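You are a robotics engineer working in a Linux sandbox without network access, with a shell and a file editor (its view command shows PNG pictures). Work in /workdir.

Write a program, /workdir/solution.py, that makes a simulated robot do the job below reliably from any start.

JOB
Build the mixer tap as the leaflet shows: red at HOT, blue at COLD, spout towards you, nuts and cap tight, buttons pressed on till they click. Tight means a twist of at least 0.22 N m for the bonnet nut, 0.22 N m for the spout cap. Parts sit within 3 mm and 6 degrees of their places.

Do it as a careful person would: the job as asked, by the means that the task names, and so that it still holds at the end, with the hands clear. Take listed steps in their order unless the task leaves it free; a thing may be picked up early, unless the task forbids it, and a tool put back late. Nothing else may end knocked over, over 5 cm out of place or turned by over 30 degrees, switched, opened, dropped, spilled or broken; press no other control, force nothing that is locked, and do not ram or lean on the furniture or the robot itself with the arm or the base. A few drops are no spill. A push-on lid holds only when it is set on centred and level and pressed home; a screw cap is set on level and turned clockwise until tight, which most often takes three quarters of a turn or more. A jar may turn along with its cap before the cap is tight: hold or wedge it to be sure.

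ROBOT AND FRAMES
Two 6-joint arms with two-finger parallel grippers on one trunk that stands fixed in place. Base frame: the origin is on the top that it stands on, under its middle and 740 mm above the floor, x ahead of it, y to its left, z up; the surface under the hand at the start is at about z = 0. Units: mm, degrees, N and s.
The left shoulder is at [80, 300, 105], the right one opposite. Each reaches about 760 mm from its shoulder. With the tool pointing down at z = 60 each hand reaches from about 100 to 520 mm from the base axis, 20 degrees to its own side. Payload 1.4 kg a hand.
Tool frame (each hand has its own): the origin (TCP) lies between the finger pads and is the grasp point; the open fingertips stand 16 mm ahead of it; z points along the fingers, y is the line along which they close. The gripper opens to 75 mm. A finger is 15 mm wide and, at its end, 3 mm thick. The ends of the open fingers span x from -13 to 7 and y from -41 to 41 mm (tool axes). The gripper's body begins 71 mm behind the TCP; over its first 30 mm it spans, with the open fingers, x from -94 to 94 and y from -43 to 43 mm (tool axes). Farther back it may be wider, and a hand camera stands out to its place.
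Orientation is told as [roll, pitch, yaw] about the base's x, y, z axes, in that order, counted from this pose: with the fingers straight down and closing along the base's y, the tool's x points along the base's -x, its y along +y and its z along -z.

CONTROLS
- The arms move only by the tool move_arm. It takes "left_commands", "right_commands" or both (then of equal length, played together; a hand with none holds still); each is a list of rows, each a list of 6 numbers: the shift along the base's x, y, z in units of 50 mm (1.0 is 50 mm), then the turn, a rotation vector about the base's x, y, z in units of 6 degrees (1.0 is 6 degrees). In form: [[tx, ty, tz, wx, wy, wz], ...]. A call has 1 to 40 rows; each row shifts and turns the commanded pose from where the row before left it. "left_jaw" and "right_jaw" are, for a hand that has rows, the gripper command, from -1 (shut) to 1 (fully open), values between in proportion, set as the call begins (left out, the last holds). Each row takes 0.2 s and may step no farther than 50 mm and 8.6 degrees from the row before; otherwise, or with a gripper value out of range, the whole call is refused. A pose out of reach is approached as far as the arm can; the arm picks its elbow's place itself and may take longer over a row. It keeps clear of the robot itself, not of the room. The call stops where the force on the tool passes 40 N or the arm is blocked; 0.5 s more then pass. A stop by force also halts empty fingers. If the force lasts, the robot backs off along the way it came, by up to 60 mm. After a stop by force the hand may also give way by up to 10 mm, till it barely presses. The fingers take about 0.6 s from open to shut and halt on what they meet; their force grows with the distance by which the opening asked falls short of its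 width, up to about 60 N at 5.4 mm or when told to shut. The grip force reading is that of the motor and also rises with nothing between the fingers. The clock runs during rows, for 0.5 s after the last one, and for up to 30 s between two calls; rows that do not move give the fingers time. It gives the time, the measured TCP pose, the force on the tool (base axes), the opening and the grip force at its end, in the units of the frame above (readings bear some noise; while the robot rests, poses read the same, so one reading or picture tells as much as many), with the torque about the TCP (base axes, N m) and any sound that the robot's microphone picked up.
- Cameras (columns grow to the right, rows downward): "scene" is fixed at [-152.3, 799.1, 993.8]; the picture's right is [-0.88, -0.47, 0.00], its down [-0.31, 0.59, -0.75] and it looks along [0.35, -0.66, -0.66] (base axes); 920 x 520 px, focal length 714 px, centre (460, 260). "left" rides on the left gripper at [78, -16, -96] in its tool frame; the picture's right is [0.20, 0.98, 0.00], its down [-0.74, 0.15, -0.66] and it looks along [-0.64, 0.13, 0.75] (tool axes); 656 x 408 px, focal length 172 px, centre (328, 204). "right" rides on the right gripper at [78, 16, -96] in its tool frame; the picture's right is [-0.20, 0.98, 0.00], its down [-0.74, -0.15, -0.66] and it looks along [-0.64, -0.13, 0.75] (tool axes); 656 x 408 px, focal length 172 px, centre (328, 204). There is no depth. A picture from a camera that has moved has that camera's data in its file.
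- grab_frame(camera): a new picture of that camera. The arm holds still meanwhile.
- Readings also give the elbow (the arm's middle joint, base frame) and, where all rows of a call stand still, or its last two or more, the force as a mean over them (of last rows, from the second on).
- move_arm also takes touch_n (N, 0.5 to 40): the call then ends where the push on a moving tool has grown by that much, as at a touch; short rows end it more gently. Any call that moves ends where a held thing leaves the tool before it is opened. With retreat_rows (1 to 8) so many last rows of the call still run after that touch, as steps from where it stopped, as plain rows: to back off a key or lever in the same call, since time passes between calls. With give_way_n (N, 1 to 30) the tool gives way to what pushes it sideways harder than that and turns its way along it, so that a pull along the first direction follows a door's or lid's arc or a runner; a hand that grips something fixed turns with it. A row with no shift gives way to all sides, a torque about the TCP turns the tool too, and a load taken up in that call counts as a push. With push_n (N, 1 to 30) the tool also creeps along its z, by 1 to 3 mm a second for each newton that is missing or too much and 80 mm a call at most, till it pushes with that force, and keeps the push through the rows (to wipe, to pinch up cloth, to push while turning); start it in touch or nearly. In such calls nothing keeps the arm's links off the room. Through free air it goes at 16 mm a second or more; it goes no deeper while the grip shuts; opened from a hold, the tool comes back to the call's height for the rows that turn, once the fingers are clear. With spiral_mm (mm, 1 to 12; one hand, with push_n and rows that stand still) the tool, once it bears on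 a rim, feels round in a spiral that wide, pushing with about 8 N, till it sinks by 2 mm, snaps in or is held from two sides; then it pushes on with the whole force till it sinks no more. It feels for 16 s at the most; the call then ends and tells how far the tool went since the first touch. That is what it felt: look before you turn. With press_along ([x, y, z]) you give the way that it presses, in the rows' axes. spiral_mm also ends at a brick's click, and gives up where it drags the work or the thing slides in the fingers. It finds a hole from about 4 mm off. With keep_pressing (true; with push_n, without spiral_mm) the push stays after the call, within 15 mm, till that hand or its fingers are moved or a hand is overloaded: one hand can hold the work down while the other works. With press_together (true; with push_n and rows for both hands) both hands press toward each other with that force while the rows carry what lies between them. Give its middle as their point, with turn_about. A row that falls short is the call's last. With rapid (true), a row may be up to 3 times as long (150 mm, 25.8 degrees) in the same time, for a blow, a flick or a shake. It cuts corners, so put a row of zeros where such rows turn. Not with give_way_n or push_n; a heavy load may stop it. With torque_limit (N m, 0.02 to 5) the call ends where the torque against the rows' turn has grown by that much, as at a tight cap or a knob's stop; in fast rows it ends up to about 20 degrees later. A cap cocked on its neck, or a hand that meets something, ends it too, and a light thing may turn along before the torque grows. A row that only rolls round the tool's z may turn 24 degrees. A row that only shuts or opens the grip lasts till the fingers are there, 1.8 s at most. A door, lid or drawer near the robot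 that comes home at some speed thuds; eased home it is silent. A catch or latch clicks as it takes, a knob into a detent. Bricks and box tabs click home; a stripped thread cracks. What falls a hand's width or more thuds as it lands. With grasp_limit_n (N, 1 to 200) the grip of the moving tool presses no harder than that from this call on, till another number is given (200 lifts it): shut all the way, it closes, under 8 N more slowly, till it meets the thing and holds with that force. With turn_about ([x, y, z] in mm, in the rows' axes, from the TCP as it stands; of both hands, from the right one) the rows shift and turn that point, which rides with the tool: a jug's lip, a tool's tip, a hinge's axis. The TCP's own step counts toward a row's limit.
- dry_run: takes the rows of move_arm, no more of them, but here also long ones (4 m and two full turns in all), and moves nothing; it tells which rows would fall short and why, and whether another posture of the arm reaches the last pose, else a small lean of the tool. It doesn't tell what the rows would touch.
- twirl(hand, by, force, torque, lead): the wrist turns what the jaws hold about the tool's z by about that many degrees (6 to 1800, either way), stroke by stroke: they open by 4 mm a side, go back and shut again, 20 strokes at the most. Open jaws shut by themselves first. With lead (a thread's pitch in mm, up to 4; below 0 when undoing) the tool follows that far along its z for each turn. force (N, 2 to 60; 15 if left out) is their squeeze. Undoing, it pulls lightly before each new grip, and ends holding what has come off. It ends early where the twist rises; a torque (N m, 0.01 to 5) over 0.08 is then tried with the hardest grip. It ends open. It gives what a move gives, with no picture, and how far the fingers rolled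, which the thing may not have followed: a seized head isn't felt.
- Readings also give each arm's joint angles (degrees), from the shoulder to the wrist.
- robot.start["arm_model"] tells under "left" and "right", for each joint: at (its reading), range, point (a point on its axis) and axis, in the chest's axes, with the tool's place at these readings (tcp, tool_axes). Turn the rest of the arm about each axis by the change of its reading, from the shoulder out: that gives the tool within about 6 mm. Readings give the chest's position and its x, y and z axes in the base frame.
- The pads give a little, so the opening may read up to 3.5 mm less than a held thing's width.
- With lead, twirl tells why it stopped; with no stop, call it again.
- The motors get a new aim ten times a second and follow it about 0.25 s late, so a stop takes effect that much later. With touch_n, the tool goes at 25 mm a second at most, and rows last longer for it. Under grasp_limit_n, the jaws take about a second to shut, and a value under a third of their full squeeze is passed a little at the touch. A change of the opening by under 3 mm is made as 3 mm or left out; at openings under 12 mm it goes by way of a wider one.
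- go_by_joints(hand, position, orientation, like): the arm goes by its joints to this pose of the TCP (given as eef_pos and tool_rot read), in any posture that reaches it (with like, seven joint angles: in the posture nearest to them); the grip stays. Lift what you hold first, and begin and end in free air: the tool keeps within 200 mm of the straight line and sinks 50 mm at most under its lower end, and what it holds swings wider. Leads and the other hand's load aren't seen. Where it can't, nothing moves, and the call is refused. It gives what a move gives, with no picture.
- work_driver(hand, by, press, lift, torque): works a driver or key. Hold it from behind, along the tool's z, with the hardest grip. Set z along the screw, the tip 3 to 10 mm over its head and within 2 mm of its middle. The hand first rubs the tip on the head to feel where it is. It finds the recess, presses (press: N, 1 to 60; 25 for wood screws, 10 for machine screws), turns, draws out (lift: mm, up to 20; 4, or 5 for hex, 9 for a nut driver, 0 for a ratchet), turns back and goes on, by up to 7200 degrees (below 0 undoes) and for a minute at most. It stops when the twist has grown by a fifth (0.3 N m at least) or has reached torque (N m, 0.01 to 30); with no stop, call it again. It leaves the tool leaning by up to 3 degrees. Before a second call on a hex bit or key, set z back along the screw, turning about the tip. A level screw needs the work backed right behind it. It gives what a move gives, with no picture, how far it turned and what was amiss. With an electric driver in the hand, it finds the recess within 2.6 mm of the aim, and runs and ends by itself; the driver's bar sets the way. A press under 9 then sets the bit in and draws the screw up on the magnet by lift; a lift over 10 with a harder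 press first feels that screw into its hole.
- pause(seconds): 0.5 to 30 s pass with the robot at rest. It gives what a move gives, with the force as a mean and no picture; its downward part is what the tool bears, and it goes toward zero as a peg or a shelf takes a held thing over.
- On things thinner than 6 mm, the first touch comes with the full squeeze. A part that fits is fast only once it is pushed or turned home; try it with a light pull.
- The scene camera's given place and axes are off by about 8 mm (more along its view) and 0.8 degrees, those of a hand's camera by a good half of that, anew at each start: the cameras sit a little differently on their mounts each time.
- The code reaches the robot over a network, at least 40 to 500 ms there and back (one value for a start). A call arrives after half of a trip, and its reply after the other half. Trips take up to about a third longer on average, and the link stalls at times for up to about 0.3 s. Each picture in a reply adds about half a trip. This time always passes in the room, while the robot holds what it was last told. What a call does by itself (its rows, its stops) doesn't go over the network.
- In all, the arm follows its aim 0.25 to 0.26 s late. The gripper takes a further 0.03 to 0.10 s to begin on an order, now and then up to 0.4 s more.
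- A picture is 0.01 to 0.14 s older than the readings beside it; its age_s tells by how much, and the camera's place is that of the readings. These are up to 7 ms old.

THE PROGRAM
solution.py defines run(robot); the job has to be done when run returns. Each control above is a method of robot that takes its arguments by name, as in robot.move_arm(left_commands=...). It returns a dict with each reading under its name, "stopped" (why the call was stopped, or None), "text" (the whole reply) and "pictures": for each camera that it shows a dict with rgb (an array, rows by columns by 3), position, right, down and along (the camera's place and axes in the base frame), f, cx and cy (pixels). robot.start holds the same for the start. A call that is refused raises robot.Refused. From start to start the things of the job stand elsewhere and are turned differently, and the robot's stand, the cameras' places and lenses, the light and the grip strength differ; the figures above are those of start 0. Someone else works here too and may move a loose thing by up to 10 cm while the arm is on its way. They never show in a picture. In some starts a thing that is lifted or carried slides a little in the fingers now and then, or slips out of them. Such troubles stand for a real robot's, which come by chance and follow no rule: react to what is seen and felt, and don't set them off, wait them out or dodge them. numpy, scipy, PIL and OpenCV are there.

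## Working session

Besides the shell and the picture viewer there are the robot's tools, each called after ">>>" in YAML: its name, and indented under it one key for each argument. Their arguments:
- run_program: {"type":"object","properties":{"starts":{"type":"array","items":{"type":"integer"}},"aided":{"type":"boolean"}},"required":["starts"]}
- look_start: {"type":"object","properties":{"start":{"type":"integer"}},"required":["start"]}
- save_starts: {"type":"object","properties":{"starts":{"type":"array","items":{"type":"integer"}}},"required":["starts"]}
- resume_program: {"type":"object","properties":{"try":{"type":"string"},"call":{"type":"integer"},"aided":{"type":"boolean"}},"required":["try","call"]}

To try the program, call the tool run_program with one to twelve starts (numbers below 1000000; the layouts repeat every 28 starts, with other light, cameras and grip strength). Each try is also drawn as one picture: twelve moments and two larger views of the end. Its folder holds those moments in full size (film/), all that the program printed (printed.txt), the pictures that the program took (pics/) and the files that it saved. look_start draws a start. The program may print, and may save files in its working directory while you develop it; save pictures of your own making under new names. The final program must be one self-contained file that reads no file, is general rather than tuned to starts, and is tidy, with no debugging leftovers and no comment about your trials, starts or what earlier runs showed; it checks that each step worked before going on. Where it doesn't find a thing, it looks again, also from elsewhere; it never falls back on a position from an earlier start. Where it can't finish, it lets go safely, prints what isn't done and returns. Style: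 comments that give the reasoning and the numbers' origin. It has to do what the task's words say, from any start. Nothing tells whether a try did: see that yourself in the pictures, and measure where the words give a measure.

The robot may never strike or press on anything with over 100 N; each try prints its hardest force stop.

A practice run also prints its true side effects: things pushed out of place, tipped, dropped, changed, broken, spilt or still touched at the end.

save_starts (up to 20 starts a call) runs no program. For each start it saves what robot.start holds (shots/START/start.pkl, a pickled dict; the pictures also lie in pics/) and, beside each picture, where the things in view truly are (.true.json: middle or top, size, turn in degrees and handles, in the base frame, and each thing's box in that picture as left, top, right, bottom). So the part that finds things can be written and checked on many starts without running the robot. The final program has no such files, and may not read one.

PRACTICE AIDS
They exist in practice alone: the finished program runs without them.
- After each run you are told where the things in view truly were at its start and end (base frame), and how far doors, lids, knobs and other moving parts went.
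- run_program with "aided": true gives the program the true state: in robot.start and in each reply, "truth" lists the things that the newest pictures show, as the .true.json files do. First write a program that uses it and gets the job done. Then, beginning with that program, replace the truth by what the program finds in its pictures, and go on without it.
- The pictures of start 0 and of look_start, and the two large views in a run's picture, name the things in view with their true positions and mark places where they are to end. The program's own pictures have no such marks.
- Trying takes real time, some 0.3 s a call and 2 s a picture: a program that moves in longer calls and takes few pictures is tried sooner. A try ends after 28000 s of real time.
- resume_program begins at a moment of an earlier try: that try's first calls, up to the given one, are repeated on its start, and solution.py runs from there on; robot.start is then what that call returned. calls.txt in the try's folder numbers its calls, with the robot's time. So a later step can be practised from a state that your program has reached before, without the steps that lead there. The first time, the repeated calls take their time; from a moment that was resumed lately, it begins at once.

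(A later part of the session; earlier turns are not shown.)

```bash
cd /workdir && sed -n 401,760p src/60_job.py; cat hook.py st.py fs.py
```

```text
        if KINDS[part.name].headings == LONG:
            R = aligning(R[:, 0], np.array([0, np.sign(R[1, 0]), 0])) @ R
        arm.load, arm.gripped, arm.taken_from = part, arm.opening, (part.p, part.R, hold)
        self.scene.hand_over(part, centre * (1, 0, 1) - R @ hold.centre(), R, arm)
        arm.rise(15, rest=1)
        arm.look()
        part.firm = max(part.support or 0, 0.5)

    @staticmethod
    def over(arm, hold, p, R):
        """The tool's pose that brings the part it holds to the pose p, R."""
        part, tool = arm.load, R @ hold.axes()
        tool = aligning(tool @ part.R[:, 2], R[:, 2]) @ tool
        if KINDS[part.name].headings != ROUND:
            off = heading((tool @ part.R).T @ R)
            tool = turn(wrapped(2 * off) / 2 * R[:, 2]) @ tool
        return p - tool @ part.p, tool

    def let_go(self, arm, p, R, spread):
        """Opens the fingers and takes them off the part, which comes to rest at p with the slant of R."""
        part, arm.load = arm.load, None
        held = part.pose()[1]
        self.scene.put(part, p, aligning(held[:, 2], R[:, 2]) @ held, spread)
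        arm.send([], rest=4, opening=min(75, arm.gripped + 11.5))
        self.withdraw(arm, part)

    @staticmethod
    def withdraw(arm, part):
        """Draws the open fingers up along their pads till they are clear of a part."""
        up = unit(UP - arm.R[2, 1] * arm.R[:, 1])
        height = max(8, part.shape.summit(part.p, part.R) + 10 - (arm.p + 16 * arm.R[:, 2])[2])
        arm.go(arm.line(arm.p + height / up[2] * up, arm.R, min(10, height / 2.5)))

    def set_down(self, arm, p, R, hold, tilt=0):
        """Leaves the held part at the pose p, R; from a tilt it rocks there by itself."""
        part, held = arm.load, hold._replace(lean=hold.lean + tilt)
        tilted = R @ hold.axes() @ held.axes().T
        rim = part.shape.lowest(R) - part.shape.lowest(tilted)

        def pose(z):
            return self.over(arm, held, p + (rim + z) * UP, tilted)

        self.travel(arm, *pose(12))
        arm.look()
        arm.settle(*pose(6), within=1.5, tries=2)
        arm.touch(*pose(-2), 6)
        spread = (3, 3, 0.2, 0, 0, 1) if abs(R[2, 2]) > 0.996 else (3, 3, 1, 4, 4, 4)
        self.let_go(arm, np.r_[part.pose()[0][:2], p[2]], R, spread)
        self.confirm(arm, part)

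    def move_aside(self, part, shun=None):
        """Moves a part to a clear spot, righting it as far as that goes; tells whether a hand could."""
        for (R, *limits), handle in product(self.rests(part), handles(part)):
            spot = self.relay_spot(part, R, shun)
            if spot is None:
                continue
            plans = [(self.plan(arm, part, handle, spot, R, 15, *limits), arm) for arm in (self.left, self.right)]
            plans = [(plan, arm) for plan, arm in plans if plan]
            if plans:
                plan, arm = min(plans, key=lambda pair: pair[0].cost)
                turned = max(slant(part.R), slant(R)) > 30
                self.take(arm, part, plan.take)
                self.set_down(arm, spot, R, plan.put, plan.tilt)
                if turned:  # it may have rolled, or its ends may have been mistaken for each other
                    part.lose()
                    self.seek(part)
                if part.p is None:
                    raise Trouble(f"the {part.name} has got away")
                return True
        return False

    def relay(self, part):
        """Moves a part to where the right hand can take it well, or else what hems it in."""
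        def apart(other):
            ours, theirs = (thing.shape.cloud[::3] @ thing.R.T + thing.p for thing in (part, other))
            return np.linalg.norm(ours[:, None, :2] - theirs[:, :2], axis=2).min()

        others = sorted((other for other in self.standing(part) if other.loose and apart(other) < 50), key=apart)
        if not (self.move_aside(part) or any(self.move_aside(other, part.p) for other in others)):
            part.lose()  # a new look may show it otherwise
            raise Trouble(f"neither hand can take the {part.name}")

    # ------------------------------------------------------------------------ mounting

    def insert(self, axis, depth, hold):
        """Threads the part in the right hand on to its post and takes it down to a height."""
        arm, part = self.right, self.right.load
        kind, clicks = KINDS[part.name], arm.clicks

        def pose(z):
            return self.over(arm, hold, axis + z * UP, self.body.R)

        def foot():
            return part.pose()[0] - axis

        def align(z):
            for _ in range(3):
                if np.linalg.norm(foot()[:2]) < 0.5 and foot()[2] < z + 4:
                    break
                arm.settle(*pose(z), within=0.4, tries=2)
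                arm.look()

        def arrived(gate, end):
            arm.look()
            return arm.clicks > clicks or foot()[2] < end + min(4, (gate - end) / 2)

        part.tried.append((axis, heading(pose(0)[1])))
        self.travel(arm, *pose(kind.gates[0] + 9))
        arm.look()
        for gate, end in zip(kind.gates, [gate + 4 for gate in kind.gates[1:]] + [depth]):
            # Where something bears the part at the end, aim past it: the arm gives by 3 N a mm.
            beyond = 4 * (end == depth and (depth != kind.lowest or part.name in SCREWED))
            for _ in range(4):
                align(gate + 3)
                arm.touch(*pose(end - beyond), 10)
                if arrived(gate, end):
                    break
                if part.name != "valve seat" or foot()[2] > gate - 1:
                    arm.push(10, 3, spiral_mm=3)
                    if arrived(gate, end):
                        break
                arm.go(arm.line(*pose(gate + 4), 6))
                arm.look()
            else:
                arm.go(arm.line(*pose(kind.gates[0] + 9), 6))
                raise Trouble(f"the {part.name} does not go down its post")

    def place(self, part, axis, home):
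        """Takes a part and leaves it on its post."""
        kind, arm = KINDS[part.name], self.right
        depth = max(home, kind.lowest)

        def direct():
            return self.plan(arm, part, usual_handle(part), axis + depth * UP, self.body.R,
                             kind.gates[0] + 9 - depth, kind.lean)

        plan = direct()
        if not self.spout.loose and self.covered(part) < 90 and (plan is None or plan.cost > 30):
            self.swivel(45 * np.sign((part.p - axis) @ self.body.R[:, 1]), within=6)
            plan = direct()
        for _ in range(4):
            if plan is None:
                self.relay(part)
                plan = direct()
        if plan is None:
            raise Trouble(f"the hand finds no way to mount the {part.name}")
        self.take(arm, part, plan.take)
        self.insert(axis, depth, plan.put)
        rests = part.pose()[0][2] if part.name in SCREWED else home
        part.loose = False
        self.let_go(arm, axis + rests * UP, self.body.R, (0.5, 0.5, 1.5, 0.7, 0.7, 1.5 * (kind.headings != ROUND)))
        if part.name != "valve seat":  # that drops out of sight; the cartridge's height will tell
            self.confirm(arm, part)

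    def stroke(self, part, axis, hold, by, **options):
        """Turns a threaded part with one stroke of the wrist; the hand drifts with each, so it
        is centred first. Tells whether the twist stopped it."""
        arm = self.right
        grasp = Grasp(arm, part, axis + part.p[2] * UP, np.eye(3), hold, self.obstacles(part), 20)
        arm.settle(*grasp.pose(SCREWED[part.name]), within=0.8)
        reply = arm.call("twirl", hand=arm.name, by=by, lead=np.sign(by) * THREAD, **options)
        arm.lose_step()
        if arm.opening < grasp.opening - 8:
            arm.send([], rest=4, opening=grasp.opening)
        return "torque asked" in reply["text"]

    def tighten(self, part, axis, home):
        """Turns until the twist passes 0.35 N m twice running: 0.22 and a margin for the friction."""
        arm, tight = self.right, 0
        part.R = np.eye(3)
        holds = [Hold(usual_handle(part), yaw, 0) for yaw in (60, 30, 45, 75, 90)]
        best = self.best_grasp(arm, part, part.p, part.R, holds, self.obstacles(part))
        hold = best[1].hold if best else holds[0]
        self.approach(arm, part, hold)
        for _ in range(18):  # the threads take some ten strokes
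            tight = (tight + 1) * self.stroke(part, axis, hold, 110, force=25, torque=0.35)
            self.scene.put(part, axis + max(home, part.p[2] - 0.5 * (not tight)) * UP, np.eye(3),
                           (0.5, 0.5, 1, 0.5, 0.5, 0))
            arm.look()
            if tight == 2:
                return self.withdraw(arm, part)
        raise Trouble(f"the {part.name} does not get tight")

    def slacken(self, part, axis):
        part.R, hold = np.eye(3), Hold(usual_handle(part), -50, 0)
        self.approach(self.right, part, hold)
        self.stroke(part, axis, hold, -110, force=60)
        self.withdraw(self.right, part)

    def press(self, part, clicks):
        """Presses a button home with the shut fingertips, harder if it hasn't clicked."""
        arm = self.right
        R = attitude(heading(arm.R), 5)

        def pose(z):
            return part.p + z * UP - 16 * R[:, 2], R

        self.travel(arm, *pose(22))
        arm.send([], rest=5, opening=0, grasp_limit_n=15)
        for force in (20, 30):
            arm.look()
            arm.settle(*pose(15))
            arm.touch(*pose(7), 4)
            arm.push(force, 8)
            arm.go(arm.line(*pose(24), 5))
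            if arm.clicks > clicks:
                break
        else:
            print(f"The {part.name} was pressed with {force} N, but no click was heard.")
        arm.send([], rest=4, opening=50)
        self.confirm(arm, part)

    def over_tube(self, angle, up):
        """The tool's pose over the spout at an angle; at up = 0 the tips are 5 mm under the tube's middle."""
        yaw = heading(self.body.R) + angle
        return self.spout.p + turn(yaw * UP) @ (-110, 0, 58 + up), attitude(yaw)

    def spout_angle(self):
        """Looks along the mounted spout: degrees by which it is turned anticlockwise from the front."""
        self.travel(self.right, *self.over_tube(self.spout_turn(), 27), 40)
        self.confirm(self.right, self.spout)
        return self.spout_turn()

    def spout_turn(self):
        return wrapped(heading(self.spout.R) - heading(self.body.R))

    def swivel(self, goal, within):
        """Turns the mounted spout to an angle, its tube loosely between the fingers."""
        arm, spout = self.right, self.spout
        for lag in (0.7, 1.5, 2.5, 2.5):  # the fingers' play, and more if the soft arm falls short
            begin = self.spout_angle()
            if abs(begin - goal) < within:
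                return
            end = goal + lag * np.sign(goal - begin)
            arm.settle(*self.over_tube(begin, 27), within=2)
            arm.go(arm.line(*self.over_tube(begin, 0), 8))
            arm.send([], rest=5, opening=19.5)
            arm.go([self.over_tube(angle, 0) for angle in np.linspace(begin, end, int(abs(end - begin) / 3) + 3)[1:]])
            arm.settle(*self.over_tube(end, 0))
            spout.R = turn((goal - begin) * UP) @ spout.R
            arm.send([], rest=4, opening=40)
            arm.rise(27)
        raise Trouble("the spout does not turn")

    def clamp_spout(self, cap, axis, home):
        """Tightens the cap. That drags the spout clockwise by 2 to 3 degrees and then locks it,
        so the spout is set off the other way first."""
        ahead = 2.5
        for _ in range(3):
            self.swivel(ahead, within=1.3)
            self.tighten(cap, axis, home)
            angle = self.spout_angle()
            if abs(angle) < 4.3:  # 6 are allowed, and the pictures tell it to one
                return
            self.slacken(cap, axis)
            ahead = np.clip(ahead - angle / 3, 0, 4)
        self.tighten(cap, axis, home)
        print(f"The spout may be {angle:.0f} degrees off the front.")

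    def mount(self, part, post, home):
        axis, clicks = self.body.p + self.body.R @ (0, post, 0), self.right.clicks
        if part.loose and np.linalg.norm(part.p - axis - home * UP) < 2.5 and slant(part.R) < 6:
            part.loose = False  # it was lost from sight, but has found its place
        if part.loose:
            self.place(part, axis, home)
        if "button" in part.name:
            self.press(part, clicks)
        if part.name == "bonnet nut":
            self.tighten(part, axis, home)
        if part.name == "spout cap":
            self.clamp_spout(part, axis, home)
        if abs(part.p[2] - home) > 2.5:
            print(f"The {part.name} sits {part.p[2] - home:.1f} mm too high.")

    def recover(self):
        """Empties both hands after a trouble. A part goes back where it was, unless that is a
        tight holder or it had fallen on to something."""
        for arm in (self.right, self.left):
            if arm.load:
                part, (p, R, hold) = arm.load, arm.taken_from
                kind = KINDS[part.name]
                if kind.headings == ROUND and (2 < slant(R) < 60 or p[2] + part.shape.lowest(R) > 2):
                    flat = upright(R) if slant(R) < 60 else R
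                    spot, holds = self.relay_spot(part, flat), [hold._replace(yaw=yaw) for yaw in YAWS]
                    best = spot is not None and self.best_grasp(arm, part, spot, flat, holds, self.obstacles(), 15)
                    if best:
                        p, R, hold = spot, flat, best[1].hold
                self.set_down(arm, p, R, hold)
            elif arm.finger_force > 10:  # after a slip they may have shut on something else
                arm.send([], rest=4, opening=arm.opening + 12)

    def do(self, part, post, home):
        for _ in range(10):
            try:
                self.recover()
                for other in [part] + self.parts:
                    if other.p is None and (other is part or not other.sought):
                        self.seek(other)
                    if part.p is None:
                        break
                else:
                    return self.mount(part, post, home)
            except Trouble as trouble:
                print(f"Trouble: {trouble}.")
            if part.p is None and part.sought:
                raise Trouble(f"the {part.name} is nowhere to be seen")
        raise Trouble(f"the {part.name} could not be mounted")

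    def covered(self, part):
        """How near a part lies to the line of the mounted spout; less is more in its way."""
        hub = self.body.p
        return np.inf if part.p is None else distance(part.p[None], hub, hub + self.body.R @ (-160, 0, 0))

    def build(self):
        self.survey()
        while self.steps:
            name, post, home = self.steps[0]
            # Of two like parts, the one that the spout would cover goes first.
            self.do(min((part for part in self.parts if part.name == name and part.loose), key=self.covered), post, home)
            self.steps.pop(0)

    def lower(self, arm):
        """Leaves a part on whatever is under it, if it could not be set down properly."""
        if arm.load:
            arm.touch(arm.p * (1, 1, 0), arm.R, 5)
            arm.load = None
            arm.send([], rest=4, opening=min(75, arm.opening + 12))
            arm.rise(40)

    def finish(self):
        """Empties the hands and takes them clear, as far as that goes."""
        for action in (self.recover, partial(self.lower, self.right), partial(self.lower, self.left),
                       partial(self.park, self.right), partial(self.park, self.left)):
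            try:
                action()
            except Trouble as trouble:
                print(f"Trouble: {trouble}.")


def run(robot):
    job = Job(robot)
    try:
        job.build()
    except Exception as trouble:  # whatever it is, the hands still have to let go
        print(f"Giving up: {trouble}.")
    job.finish()
    if job.steps:
        print("Not done:", ", ".join(name for name, _, _ in job.steps) + ".")
    else:
        print("The tap is built.")


# ---- development hook (not part of the final program)
import pickle, time as _time, sys as _sys, traceback as _tb, os as _os, json as _json
F_LOG = open("log.txt", "w", buffering=1)
np.set_printoptions(suppress=True, precision=1, linewidth=200, legacy="1.25")
def log(*a): _print(*a, file=F_LOG)
_print = print
def print(*a): log("!!", *a); _print(*a)
DEV = dict(job=None, n=0, calls=0, part=None, t0=_time.time(), start=None)
_os.makedirs("ov", exist_ok=True)
def _who():
    f = _sys._getframe(2); names = []
    while f and len(names) < 2:
        if f.f_code.co_name not in ("send", "follow", "call", "_w", "go", "<lambda>", "watch", "_f", "confirm", "rise"): names.append(f.f_code.co_name)
        f = f.f_back
    return "/".join(names[::-1])
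def _rel(p):
    j = DEV["job"]
    return (p - j.body.p) @ j.body.R if j and j.body.p is not None else p
def _tilt(R): return np.array([R[0, 2], R[1, 2]]) / RAD
_call, _look, _plan, _init, _do, _run, _cand, _survey = Arm.call, Arm.look, Job.plan, Job.__init__, Job.do, run, Search.candidates, Job.survey
def call(self, control, **k):
    DEV["calls"] += 1
    r = _call(self, control, **k)
    extra = [l.split("; the commanded")[0].replace("the force on the tool changed by as much as was asked", "TOUCH") for l in r["text"].split("\n") if not l.startswith(("left_", "right_", "t:", "chest", "right joints", "left joints", "stops so far"))]
    o = {a: (round(b, 2) if isinstance(b, float) else b) for a, b in k.items() if "commands" not in a}
    log(f"  {r['t']:.0f} #{DEV['calls']} {self.name[0]} {_who()} {len(k.get(self.name + '_commands', []))}", o or "", "tcp", _rel(self.p), *([f"yaw {heading(self.R):.0f}"] if control == "twirl" else []), "F", self.force, f"w {self.opening} g {self.finger_force}", *(["foot", _rel(self.load.pose()[0])] if self.load else []), *[e[:330] for e in extra])
    return r
def look(self):
    DEV["calls"] += 1
    v = _look(self); DEV["n"] += 1; v.number = DEV["n"]; t = self.load or DEV["part"]
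    weak = {x.name: round(x.support, 2) for x, m in v.sight.items() if x.support < .4 and len(m) > 20 and np.linalg.norm(x.pose()[0] - v.eye) < 300}
    log(f"  LOOK {DEV['n']} {_who()}", *([t.name, "sup", t.support and round(t.support, 2), "at", _rel(t.pose()[0]), "tilt", _tilt(t.pose()[1]), "hd", round(heading(t.pose()[1]), 1), f"sw {t.swell * t.shape.size:.2f}"] + (["inhand", t.p, round(np.arctan2(t.R[0, 2], -t.R[2, 2]) / RAD, 1)] if t.hand else []) if t is not None and t.p is not None else []), weak or "")
    pickle.dump(dict(rgb=v.rgb, eye=v.eye, axes=v.axes, focal=v.focal, centre=v.centre, q=v.q, tool=(self.p, self.R), opening=v.opening, hand=self.name,
                     things=[(x.name, *x.pose(), x.hand is not None, v.sight.get(x), x.support, x.swell) for x in self.scene.known()]), open(f"ov/{DEV['n']}.pkl", "wb"))
    return v
def plan(self, arm, part, *a, **k):
    t = _time.time(); r = _plan(self, arm, part, *a, **k)
    log("  PLAN", arm.name, part.name, part.p, "->", a[1], r and f"cost {r.cost:.0f} tips {r.take.handle.tips} take {r.take.yaw} {r.take.lean} put {r.put.yaw} {r.put.lean} tilt {r.tilt:.0f}", f"{_time.time() - t:.1f}s"); return r
def cand(self, shape, z, *a):
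    r = _cand(self, shape, z, *a)
    log("  CAND", [k for k, s in SHAPES.items() if s is shape], z, len(self.views), [(round(float(c[0]), 2), round(float(c[1]), 2), c[2][:2].round().tolist()) for c in r[:3]]); return r
_build = Job.build
def build(self):
    try: return _build(self)
    except Exception: log(_tb.format_exc()); raise
Job.build = build
def init(self, robot):
    _init(self, robot); DEV["job"] = self; DEV["start"] = robot.start
_TK = ("p", "R", "swell", "loose", "firm", "last_place", "sought"); _AK = ("errors", "last_seen", "order", "in_step", "bias", "reply", "q", "read", "wall")
def _save(j, k):
    pickle.dump(dict(start=DEV["start"], cov=j.scene.cov, ground=j.ground, props=[(n, t.p, t.R) for t in j.scene.props for n in [next(a for a, b in PROPS.items() if b is t.shape)]], k=k, calls=DEV["calls"], things=[{a: getattr(t, a) for a in _TK} for t in j.scene.things],
                     arms=[{a: getattr(h, a) for a in _AK} for h in (j.right, j.left)]), open(f"state{k}.pkl", "wb"))
_take = Job.take
def take(self, arm, part, hold):
    DEV["width"] = hold.handle.width; return _take(self, arm, part, hold)
Job.take = take
def _restore(robot, path):
    s = pickle.load(open(path, "rb"))
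    class R: start = s["start"]
    j = Job(R); j.steps = list(LEAFLET[s["k"]:]) if isinstance(s["k"], int) else j.steps; j.scene.cov, j.ground = s["cov"], s["ground"]; DEV["calls"] = s["calls"]
    for t, d in zip(j.scene.things, s["things"]): t.__dict__.update(d)
    j.scene.props = [Thing('prop', PROPS[n], p, R) for n, p, R in s.get('props', [])]
    for h, d in zip((j.right, j.left), s["arms"]): h.__dict__.update(d); h.robot = robot; h.note(h.reply)
    return j, s["k"]
def _steps(j, a, b):
    for name, post, home in LEAFLET[a:b]: j.do(min((p for p in j.parts if p.name == name and p.loose), key=j.covered), post, home)
def do(self, part, post, home):
    k = LEAFLET.index((part.name, post, home)); _save(self, k)
    DEV["part"] = part; log(f"== {part.name} {post} step {k} call {DEV['calls']} real {_time.time() - DEV['t0']:.0f}s"); return _do(self, part, post, home)
_fallen, _travel, _seek = Search.fallen, Job.travel, Job.seek
def fallen(self, shape, attitudes, near, within, heights):
    j, part = DEV["job"], DEV["seeking"]
    DEV["seeks"] = DEV.get("seeks", 0) + 1; _save(j, f"_seek{DEV['seeks']}"); log("  SEEK", DEV["seeks"], part.name, near, within, [v.number for v in self.views])
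    pickle.dump(dict(part=j.parts.index(part), near=near, within=within, views=[(v.number, np.packbits(v.clear > .5)) for v in self.views]), open(f"seek{DEV['seeks']}.pkl", "wb"))
    t = _time.time(); r = _fallen(self, shape, attitudes, near, within, heights)
    log("  FALLEN", len(self.views), round(float(r[0]), 2), *([r[1], "axis", r[2][:, 2].round(2).tolist(), "hd", round(heading(upright(r[2])))] if r[1] is not None else []), f"{_time.time() - t:.0f}s"); return r
def seek(self, part):
    DEV["seeking"] = part; return _seek(self, part)
DROP = _json.load(open("/workdir/drop.json")) if _os.path.exists("/workdir/drop.json") else {}
_rng = np.random.default_rng(int(_os.getcwd().split("start")[-1]) if "start" in _os.getcwd() else 0)
def travel(self, arm, p, R, opening=None):
    part = arm.load
    if part and getattr(part, "drops", 0) < 1 and _rng.random() < DROP.get(part.name, DROP.get("all", 0)):
        part.drops = 1; self.park(self.left if arm is self.right else self.right)
        poses = arm.route(p, R, self.obstacles(), opening); k = max(1, int(len(poses) * _rng.uniform(.2, .85)))
        arm.go(poses[:k]); log("  DROP", part.name, part.pose()[0])
        arm.follow(poses[k:k + 2], opening=min(75, arm.gripped + 7))
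        arm.load = None; part.lose(); arm.lose_step(); raise Trouble(f"the {part.name} was dropped on purpose")
    return _travel(self, arm, p, R, opening)
Search.fallen, Job.travel, Job.seek = fallen, travel, seek
_allowed = Arm.allowed
def allowed(self, poses, skip=()):
    real = self.robot
    class Spy:
        Refused = real.Refused
        def dry_run(s, **k):
            DEV["dry"] = DEV.get("dry", 0) + 1; DEV["calls"] += 1; r = real.dry_run(**k)
            if "every row" not in r["text"]: log("  DRY", DEV["dry"], len(skip), poses[-1][0], r["text"][:260])
            return r
    self.robot = Spy()
    try: return _allowed(self, poses, skip)
    finally: self.robot = real
Arm.allowed = allowed
_sa = Job.spout_angle
def spout_angle(self):
    r = _sa(self); log("  SPOUT", round(r, 1)); return r
Job.spout_angle = spout_angle
Arm.call, Arm.look, Job.plan, Job.__init__, Job.do, Search.candidates = call, look, plan, init, do, cand
def run(robot):
    try:
        if "arm_model" in robot.start and robot.start.get("t", 0) < 1: _run(robot)
        else:
            c = _json.load(open("/workdir/resume.json")); j, k = _restore(robot, f"/workdir/runs/{c['run']}/state{c['k']}.pkl")
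            exec(c.get('before', ''), globals(), dict(j=j))
            _steps(j, k, c.get('to', len(LEAFLET)))
            exec(c.get('after', ''), globals(), dict(j=j))
            j.finish() if 'to' not in c else j.park(j.right)
    except Exception: log(_tb.format_exc())
    j = DEV["job"]
    if j.ground is not None: cv2.imwrite("ground.png", np.clip(relief(j.standing(), j.ground) * 2, 0, 255).astype(np.uint8)[::-1, ::-1])
    log("END", f"real {_time.time() - DEV['t0']:.0f}s", [(t.name, _rel(t.pose()[0])) for t in j.parts if t.p is not None])
from dev import *
def restore(run,k):
    s=pickle.load(open(f'/workdir/runs/{run}/state{k}.pkl','rb'))
    class R:
        start=s['start']; Refused=KeyError; dry_run=staticmethod(lambda **k:dict(text=''))
    j=Job(R); j.ground=s['ground']
    if s['cov'].shape==j.scene.cov.shape: j.scene.cov=s['cov']
    for t,d in zip(j.scene.things,s['things']): t.__dict__.update(d)
    for h,d in zip((j.right,j.left),s['arms']): h.__dict__.update(d); h.note(h.reply)
    return j
_restore0=restore
def restore(run,k):
    j=_restore0(run,k); s=pickle.load(open(f'/workdir/runs/{run}/state{k}.pkl','rb'))
    j.scene.props=[Thing('prop',PROPS[n],p,R) for n,p,R in s.get('props',[])]
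    return j
# fs.py run:seek ... : the fallen search on recorded seeks; draws crops with the result
from st import *
import sys,os
np.set_printoptions(suppress=True,precision=2,linewidth=220)
def load(run,n):
    j=restore(run,f'_seek{n}'); s=pickle.load(open(f'runs/{run}/seek{n}.pkl','rb')); part=j.parts[s['part']]; views=[]
    for k,bits in s['views']:
        d=pickle.load(open(f'runs/{run}/ov/{k}.pkl','rb')); v=view_of(d); v.hand=getattr(j,d['hand']); v.opening=0; v.clear=np.unpackbits(bits).reshape(408,656); v.number=k; views.append(v)
    for h in (j.left,j.right): h.p=h.p+(0,0,3000)
    return j,part,views
def crop(v,shape,p,R,j,size=200):
    g=Thing('g',shape,p,R); P=g.middle(); c=v.project(P); k=size/(2*(shape.size*1.3+20)*v.focal/np.linalg.norm(P-v.eye))
    M=np.array([[-k,0,size/2+k*c[0]],[0,-k,size/2+k*c[1]]]); im=(255*(cv2.warpAffine(v.rgb,M,(size,size),flags=cv2.INTER_CUBIC)/255)**.7).astype(np.uint8)
    m=shape.edges((v.eye-p)@R); pts=m[:,:3]@R.T+p; pts=pts[~j.scene.hidden(pts,v,j.standing()+[g])]
    for q in v.project(pts)@M[:,:2].T+M[:,2]: cv2.circle(im,tuple(np.round(q*8).astype(int)),8,(0,255,0),-1,cv2.LINE_AA,3)
    return im
if __name__=='__main__':
    ims=[]
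    for a in sys.argv[2:]:
        run,ns=a.split(':'); run=run if '_' in run else '018_start'+run
        for n in ns.split(','):
            j,part,views=load(run,int(n)); t=time.time(); S=Search(j.scene,views)
            sc,p,R=S.fallen(part.shape,tumbles(KINDS[part.name].headings),part.last_place,130 if len(views)<5 else 700,relief(j.standing(),j.ground))
            print(run,n,part.name,len(views),round(sc,2),*([p.round(),R[:,2],round(heading(R))] if p is not None else []),f'{time.time()-t:.0f}s',flush=True)
            if p is None: continue
            vs=sorted(views,key=lambda v:np.linalg.norm(v.eye-p))[:3]
            for v in (vs+vs)[:3]: ims.append(crop(v,part.shape,p,R,j,175)); cv2.putText(ims[-1],f'{run[-2:]}:{n} {sc:.2f}',(2,12),0,.4,(255,255,0))
    grid(ims,9,f'v/{sys.argv[1]}.png')
```

View /workdir/v/a.png

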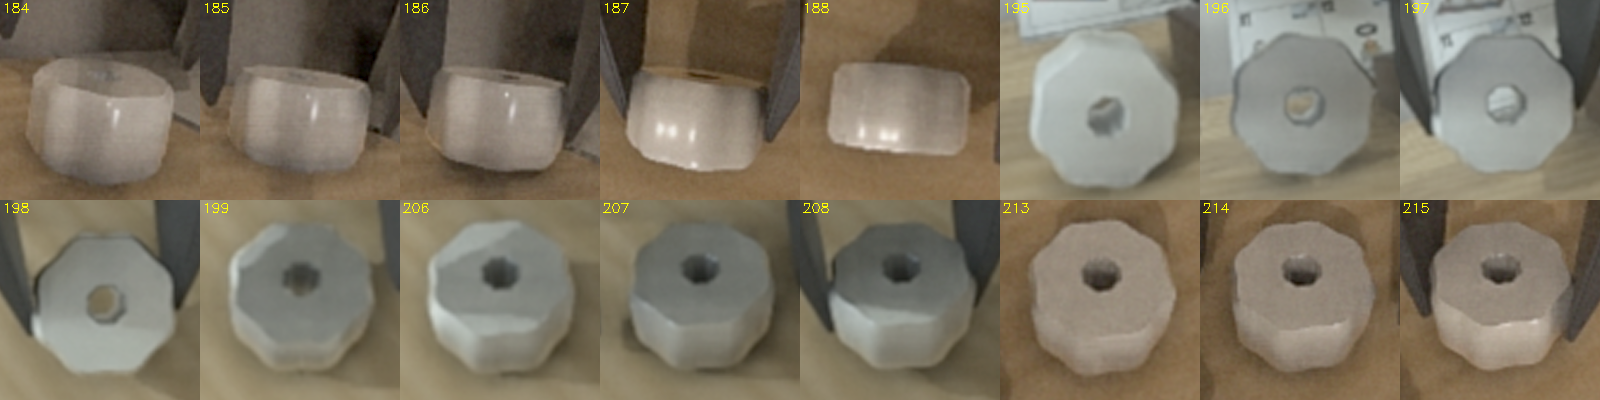

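```bash
cd /workdir && ls runs/019_start118 | head -40; ls runs/019_start118/film; cat dev.py cr.py full.py | head -120; cat smoke.py feas.py
```

```text
calls.txt
film
film.png
ground.png
log.txt
new
ov
pics
printed.txt
seek1.pkl
seek2.pkl
seek3.pkl
seek4.pkl
seek5.pkl
seek6.pkl
seek7.pkl
seek8.pkl
solution.py
state0.pkl
state1.pkl
state10.pkl
state11.pkl
state12.pkl
state13.pkl
state14.pkl
state15.pkl
state16.pkl
state17.pkl
state18.pkl
state2.pkl
state3.pkl
state4.pkl
state5.pkl
state6.pkl
state7.pkl
state8.pkl
state9.pkl
state_seek1.pkl
state_seek2.pkl
state_seek3.pkl
00_0s.png
01_55s.png
02_100s.png
03_187s.png
04_294s.png
05_483s.png
06_675s.png
07_943s.png
08_1165s.png
09_1432s.png
10_1672s.png
11_1988s.png
from util import *
import glob,time
F=lambda x:x
for f in sorted(glob.glob('/workdir/src/[0-9]*.py')): exec(compile(open(f).read(),f,'exec'))
def overlay(view,sc=2,box=None,dots=True):
    im=cv2.resize(view.rgb,None,fx=sc,fy=sc,interpolation=cv2.INTER_CUBIC); im=(255*(im/255)**0.75).astype(np.uint8)
    for th,m in view.sight.items():
        if not dots: break
        _,uv,n=Scene.drawn(th,m,view); off,tr=view.nearest_edges(uv,n,1.5)
        for (u,w),ok in zip((uv+.5)*sc-.5,(np.abs(off)<.9)&(tr>.3)):
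            cv2.circle(im,(int(round(u*8)),int(round(w*8))),6,(0,255,0) if ok else (255,0,255),-1,cv2.LINE_AA,3)
    if box is not None:
        u,w,a,b=box; im=np.pad(im,((400,400),(400,400),(0,0))); u=int(np.clip(u*sc,0,656*sc))+400; w=int(np.clip(w*sc,0,408*sc))+400; im=im[w-b:w+b,u-a:u+a]
    return np.ascontiguousarray(im[::-1,::-1])
class _FH:
    lens=(np.zeros(3),np.eye(3)); q=None; opening=75
    class chain:
        inverse=staticmethod(lambda *a:(None,))
def view_of(d):
    A=d['axes']; v=View(_FH,dict(rgb=d['rgb'],f=d['focal'],cx=d['centre'][0]+.5,cy=d['centre'][1]+.5,position=d['eye'],right=A[:,0],down=A[:,1],along=A[:,2]))
    v.eye,v.axes=d['eye'],A; return v
# cr.py run name size half n1 n2 ... : crops round a thing from ov pickles
from util import *
import sys,pickle
def crop(run,n,name,size,half,dots=False,which=None):
    d=pickle.load(open(f'/workdir/runs/{run}/ov/{n}.pkl','rb'))
    def pr(P):
        l=(P-d['eye'])@d['axes']; return l[...,:2]/l[...,2:]*d['focal']+d['centre']
    if isinstance(name,str):
        c=[t for t in d['things'] if t[0]==name]; t=min(c,key=lambda t:np.linalg.norm(t[1]-d['tool'][0])); P=t[1]+t[2][:,2]*8
    else: P=name
    c=pr(P); k=size/(2*half*d['focal']/np.linalg.norm(P-d['eye']))
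    M=np.array([[-k,0,size/2+k*c[0]],[0,-k,size/2+k*c[1]]]); im=cv2.warpAffine(d['rgb'],M,(size,size),flags=cv2.INTER_CUBIC); im=(255*(im/255)**.7).astype(np.uint8)
    if dots:
        for t in d['things']:
            if t[4] is not None:
                for q in pr(t[4][:,:3]@t[2].T+t[1])@M[:,:2].T+M[:,2]: cv2.circle(im,tuple(np.round(q*8).astype(int)),9,(0,255,0),-1,cv2.LINE_AA,3)
    cv2.putText(im,str(n),(2,12),0,.45,(255,255,0)); return im
if __name__=='__main__':
    run,size=sys.argv[1],int(sys.argv[2]); ims=[]
    for a in sys.argv[3:]:
        name,half,ns=a.split(':')[:3]
        ims+=[crop(run,n,name,size,float(half),a.endswith(':d')) for n in ns.split(',')]
    grid(ims,1600//size,'/workdir/v/a.png')
# full.py scale run:n ... : whole pictures, turned upright, no overlay
from util import *
import sys,pickle
ims=[]
for a in sys.argv[2:]:
    run,ns=a.split(':')
    for n in ns.split(','):
        d=pickle.load(open(f'runs/{run}/ov/{n}.pkl','rb')); k=float(sys.argv[1]); im=(255*(cv2.resize(d['rgb'],None,fx=k,fy=k)/255)**.75).astype(np.uint8)
        im=np.ascontiguousarray(im[::-1,::-1]); cv2.putText(im,f'{run[-2:]}:{n}',(2,14),0,.5,(255,255,0)); ims.append(im)
grid(ims,int(1600/(656*k)),'v/a.png')
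# runs solution.py against an ideal arm whose cameras draw the program's own belief; catches coding slips only
import sys,os,pickle,runpy,numpy as np,cv2,copy
from scipy.spatial.transform import Rotation as Ro
run,k=sys.argv[1],int(sys.argv[2]) if len(sys.argv)>2 else -1
os.makedirs('/tmp/smoke',exist_ok=True); os.chdir('/tmp/smoke')
G=runpy.run_path('/workdir/solution.py'); G=G['Arm'].send.__globals__
class Fake:
    class Refused(Exception): pass
    def __init__(s,start,reply):
        s.start=start; s.r={a:copy.deepcopy(b) for a,b in reply.items() if a not in('pictures','arm_model')}; s.n=0; s.job=None
        s.ch={h:G['Chain'](start['arm_model'][h],np.array(start['chest position'])) for h in('left','right')}
    def pose(s,h): return np.array(s.r[h+'_eef_pos']),Ro.from_euler('xyz',s.r[h+'_tool_rot'],degrees=True).as_matrix()
    def move_arm(s,**a):
        s.r['text']='heard: snap' if 'push_n' in a else ''; s.r['stopped']=None
        for h in('left','right'):
            if h+'_commands' not in a: continue
            assert 1<=len(a[h+'_commands'])<=40
            p,R=s.pose(h); q=np.array(s.r[h+'_joint angles'])
            for row in a[h+'_commands']:
                row=np.array(row,float); assert np.linalg.norm(row[:3])<=1 and np.linalg.norm(row[3:])*6<=8.6
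                p=p+row[:3]*50; R=G['turn'](row[3:]*6)@R; q[G['JOINTS']]=s.ch[h].inverse(p,R@G['TOOL_DOWN'],q[G['JOINTS']])[0]; s.r['t']+=.2
            s.r[h+'_eef_pos']=list(p); s.r[h+'_tool_rot']=list(Ro.from_matrix(R).as_euler('xyz',degrees=True)); s.r[h+'_joint angles']=list(q)
            if h+'_jaw' in a:
                w=(a[h+'_jaw']+1)*37.5; s.r[h+'_finger_force']=0
                if w==0 and a.get('grasp_limit_n',0)>20: w=G['DEV']['width']-1.5; s.r[h+'_finger_force']=38
                s.r[h+'_gripper_width']=w
        return copy.deepcopy(s.r)
    def twirl(s,**a): return dict(s.r,text='the twist at the wrist rose to the torque asked for')
    def dry_run(s,**a): return dict(text='every row is in reach')
    def pause(s,**a): return s.r
    def grab_frame(s,camera):
        s.n+=1
        old=not os.path.exists(f'/workdir/runs/{run}/new'); blank=old and s.n==11
        if k<0 and s.n<=16 and not blank: rgb=pickle.load(open(f'/workdir/runs/{run}/ov/{s.n-(old and s.n>11)}.pkl','rb'))['rgb']
        if blank: rgb=np.full((408,656,3),(160,120,80),np.uint8)
        arm=getattr(G['DEV']['job'],camera); p,R=arm.read; A=R@arm.lens[1]
        if k>=0 or s.n>16:
            rgb=np.full((408,656,3),(160,120,80),np.uint8); G['Scene'].support=lambda *a:.8; G['Scene'].swing=lambda *a:None
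        return dict(text='',pictures={camera:dict(rgb=rgb,position=list(p+R@arm.lens[0]),right=A[:,0],down=A[:,1],along=A[:,2],f=172.,cx=328.,cy=204.)})
if k<0:
    st=pickle.load(open(f"/workdir/shots/{int(run.split('start')[1])%28}/start.pkl",'rb')); G['run'](Fake(st,st))
else:
    S=pickle.load(open(f'/workdir/runs/{run}/state{k}.pkl','rb')); f=Fake(S['start'],S['arms'][0]['reply'])
    for a,b in S['arms'][1]['reply'].items():
        if a.startswith('left_'): f.r[a]=b
    j,k=G['_restore'](f,f'/workdir/runs/{run}/state{k}.pkl')
    G['_steps'](j,k,int(sys.argv[3]) if len(sys.argv)>3 else 19)
    if len(sys.argv)<=3: j.finish()
os.system("grep -E '^(==|!!|Trace|END|  File|[A-Za-z]*Error|  PLAN)' log.txt | cut -c1-170")
# planning-only run of the whole job with an ideal arm: feas.py RUN [seed] ; seed>0 shakes the calibration and moves parts
from st import *
import sys,io,contextlib
np.set_printoptions(suppress=True,precision=0,linewidth=220)
NOTE=[]; J=[None]
def follow(self,poses,rest=2,opening=None,**o):
    j=J[0]
    if opening is not None: self.opening=opening
    for p,R in poses:
        q=self.joints_for(p,R,-2)
        if q is None: raise Trouble(f'cannot reach {p.round()}')
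    if 'touch_n' not in o and len(poses)>6:
        ob=relief([t for t in j.standing() if t.loose or self.load is None or True],j.ground)
        for p,R in poses[3:-3]:
            pts=hand_cloud(self.side,round(self.opening))@R.T+p
            if (under(ob,pts)-pts[:,2]).max()>2: NOTE.append(f'HIT{p.round()}'); break
    self.q=q; self.p,self.R=poses[-1]
def send(self,poses,rest=2,opening=None,**o):
    assert not poses
    if 'push_n' in o: self.clicks+=1
    if opening is not None: self.opening=opening if opening or o.get('grasp_limit_n',0)<20 else J[0].wanted-1.5
Arm.follow=Arm.go=follow; Arm.send=send; Arm.look=lambda s:None; Arm.allowed=lambda *a:True
Job.confirm=lambda *a:None; Job.stroke=lambda *a,**k:True
_take,_relay,_set=Job.take,Job.relay,Job.set_down
def take(self,arm,part,hold):
    self.wanted=hold.handle.width; NOTE.append(f'{arm.name[0]}{hold.lean}'+('T' if hold.handle.tips[:2].any() else '')+('' if part is CUR[0] else '('+part.name+')')); return _take(self,arm,part,hold)
CUR=[None]
def lose(self): self.kept=self.pose(); self.last_place=self.kept[0]; self.p=None; self.loose=True
def seek(self,part): part.p,part.R=part.kept; NOTE.append(f'S{slant(part.R):.0f}')
Thing.lose,Job.seek=lose,seek
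def set_down(self,arm,p,R,*a,**k):
    part=arm.load; g=gap(part.shape,p,R,relief(self.standing(),self.ground))
    if g<-1: NOTE.append(f'OVERLAP{g:.0f}')
    return _set(self,arm,p,R,*a,**k)
Job.take,Job.set_down=take,set_down
def prepare(run,k,seed):
    j=J[0]=restore(run,k); rng=np.random.default_rng(seed)
    if not np.isfinite(j.right.wall): j.right.wall=YS[np.argmax(j.ground[np.searchsorted(XS,300)]<800)]
    for t in j.parts: t.tried=[]
    if not j.scene.props: j.scene.props=[Thing("prop",PROPS[p.name],p.p,p.R) for p in j.standing() if p.name in PROPS]
    if seed:
        for h in (j.left,j.right): h.errors=rng.normal(size=len(h.SPREAD))*h.SPREAD*0.9; h.locate()
    return j,rng
def shove(j,part,rng):
    h=cv2.dilate(relief(j.standing(part),j.ground),disc(6))
    for _ in range(300):
        p=(part.p+np.r_[rng.uniform(-100,100,2),0])*(1,1,0)
        if 30<np.linalg.norm(p-part.p)<100 and gap(part.shape,p,part.R,h)>-.5 and p[0]>120 and min(np.hypot(p[0]-60,abs(p[1])-300),999)>100: part.p=p; return
def job(run,seed=0,shoves=0.0):
    j,rng=prepare(run,0,seed); out=[]; t=time.time()
    if any(p.p is None for p in j.parts): return 'missing '+str([p.name for p in j.parts if p.p is None])
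    for name,post,home in LEAFLET:
        part=min((p for p in j.parts if p.name==name and p.loose),key=j.covered); NOTE.clear()
        if rng.random()<shoves and name not in PROPS: shove(j,part,rng); NOTE.append('~')
        at=part.p.round()[:2]; CUR[0]=part
        try:
            f=io.StringIO()
            with contextlib.redirect_stdout(f): j.mount(part,post,home)
        except Trouble as e:
            NOTE.append(f'<<{name} {at} {e}>>'); part.loose=False; j.left.load=j.right.load=None
            j.scene.put(part,j.body.p+j.body.R@(0,post,home),j.body.R,[0]*6)
            for h in (j.left,j.right):
                pl,y,l=ROUNDS[h.name][-1]; h.p,h.R=np.array(pl,float),attitude(y,l); h.q=h.joints_for(h.p,h.R,-5)
        out.append(','.join(NOTE))
    return ' '.join(out)+f' {time.time()-t:.0f}s'
RUNS={int(r.split('start')[1])%28:os.path.basename(r) for r in sorted(glob.glob('/workdir/runs/0[1-9][0-9]_start*')) if os.path.exists(r+'/state0.pkl')} if (os:=__import__('os')) else 0
if __name__=='__main__':
    ls=[int(x) for x in sys.argv[1].split(',')] if sys.argv[1] not in('odd','even') else [k for k in sorted(RUNS) if k%2==(sys.argv[1]=='odd')]
    for l in ls: print(l,RUNS[l],job(RUNS[l],int(sys.argv[2])*(l+100) if len(sys.argv)>2 else 0,float(sys.argv[3]) if len(sys.argv)>3 else 0),flush=True)
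```

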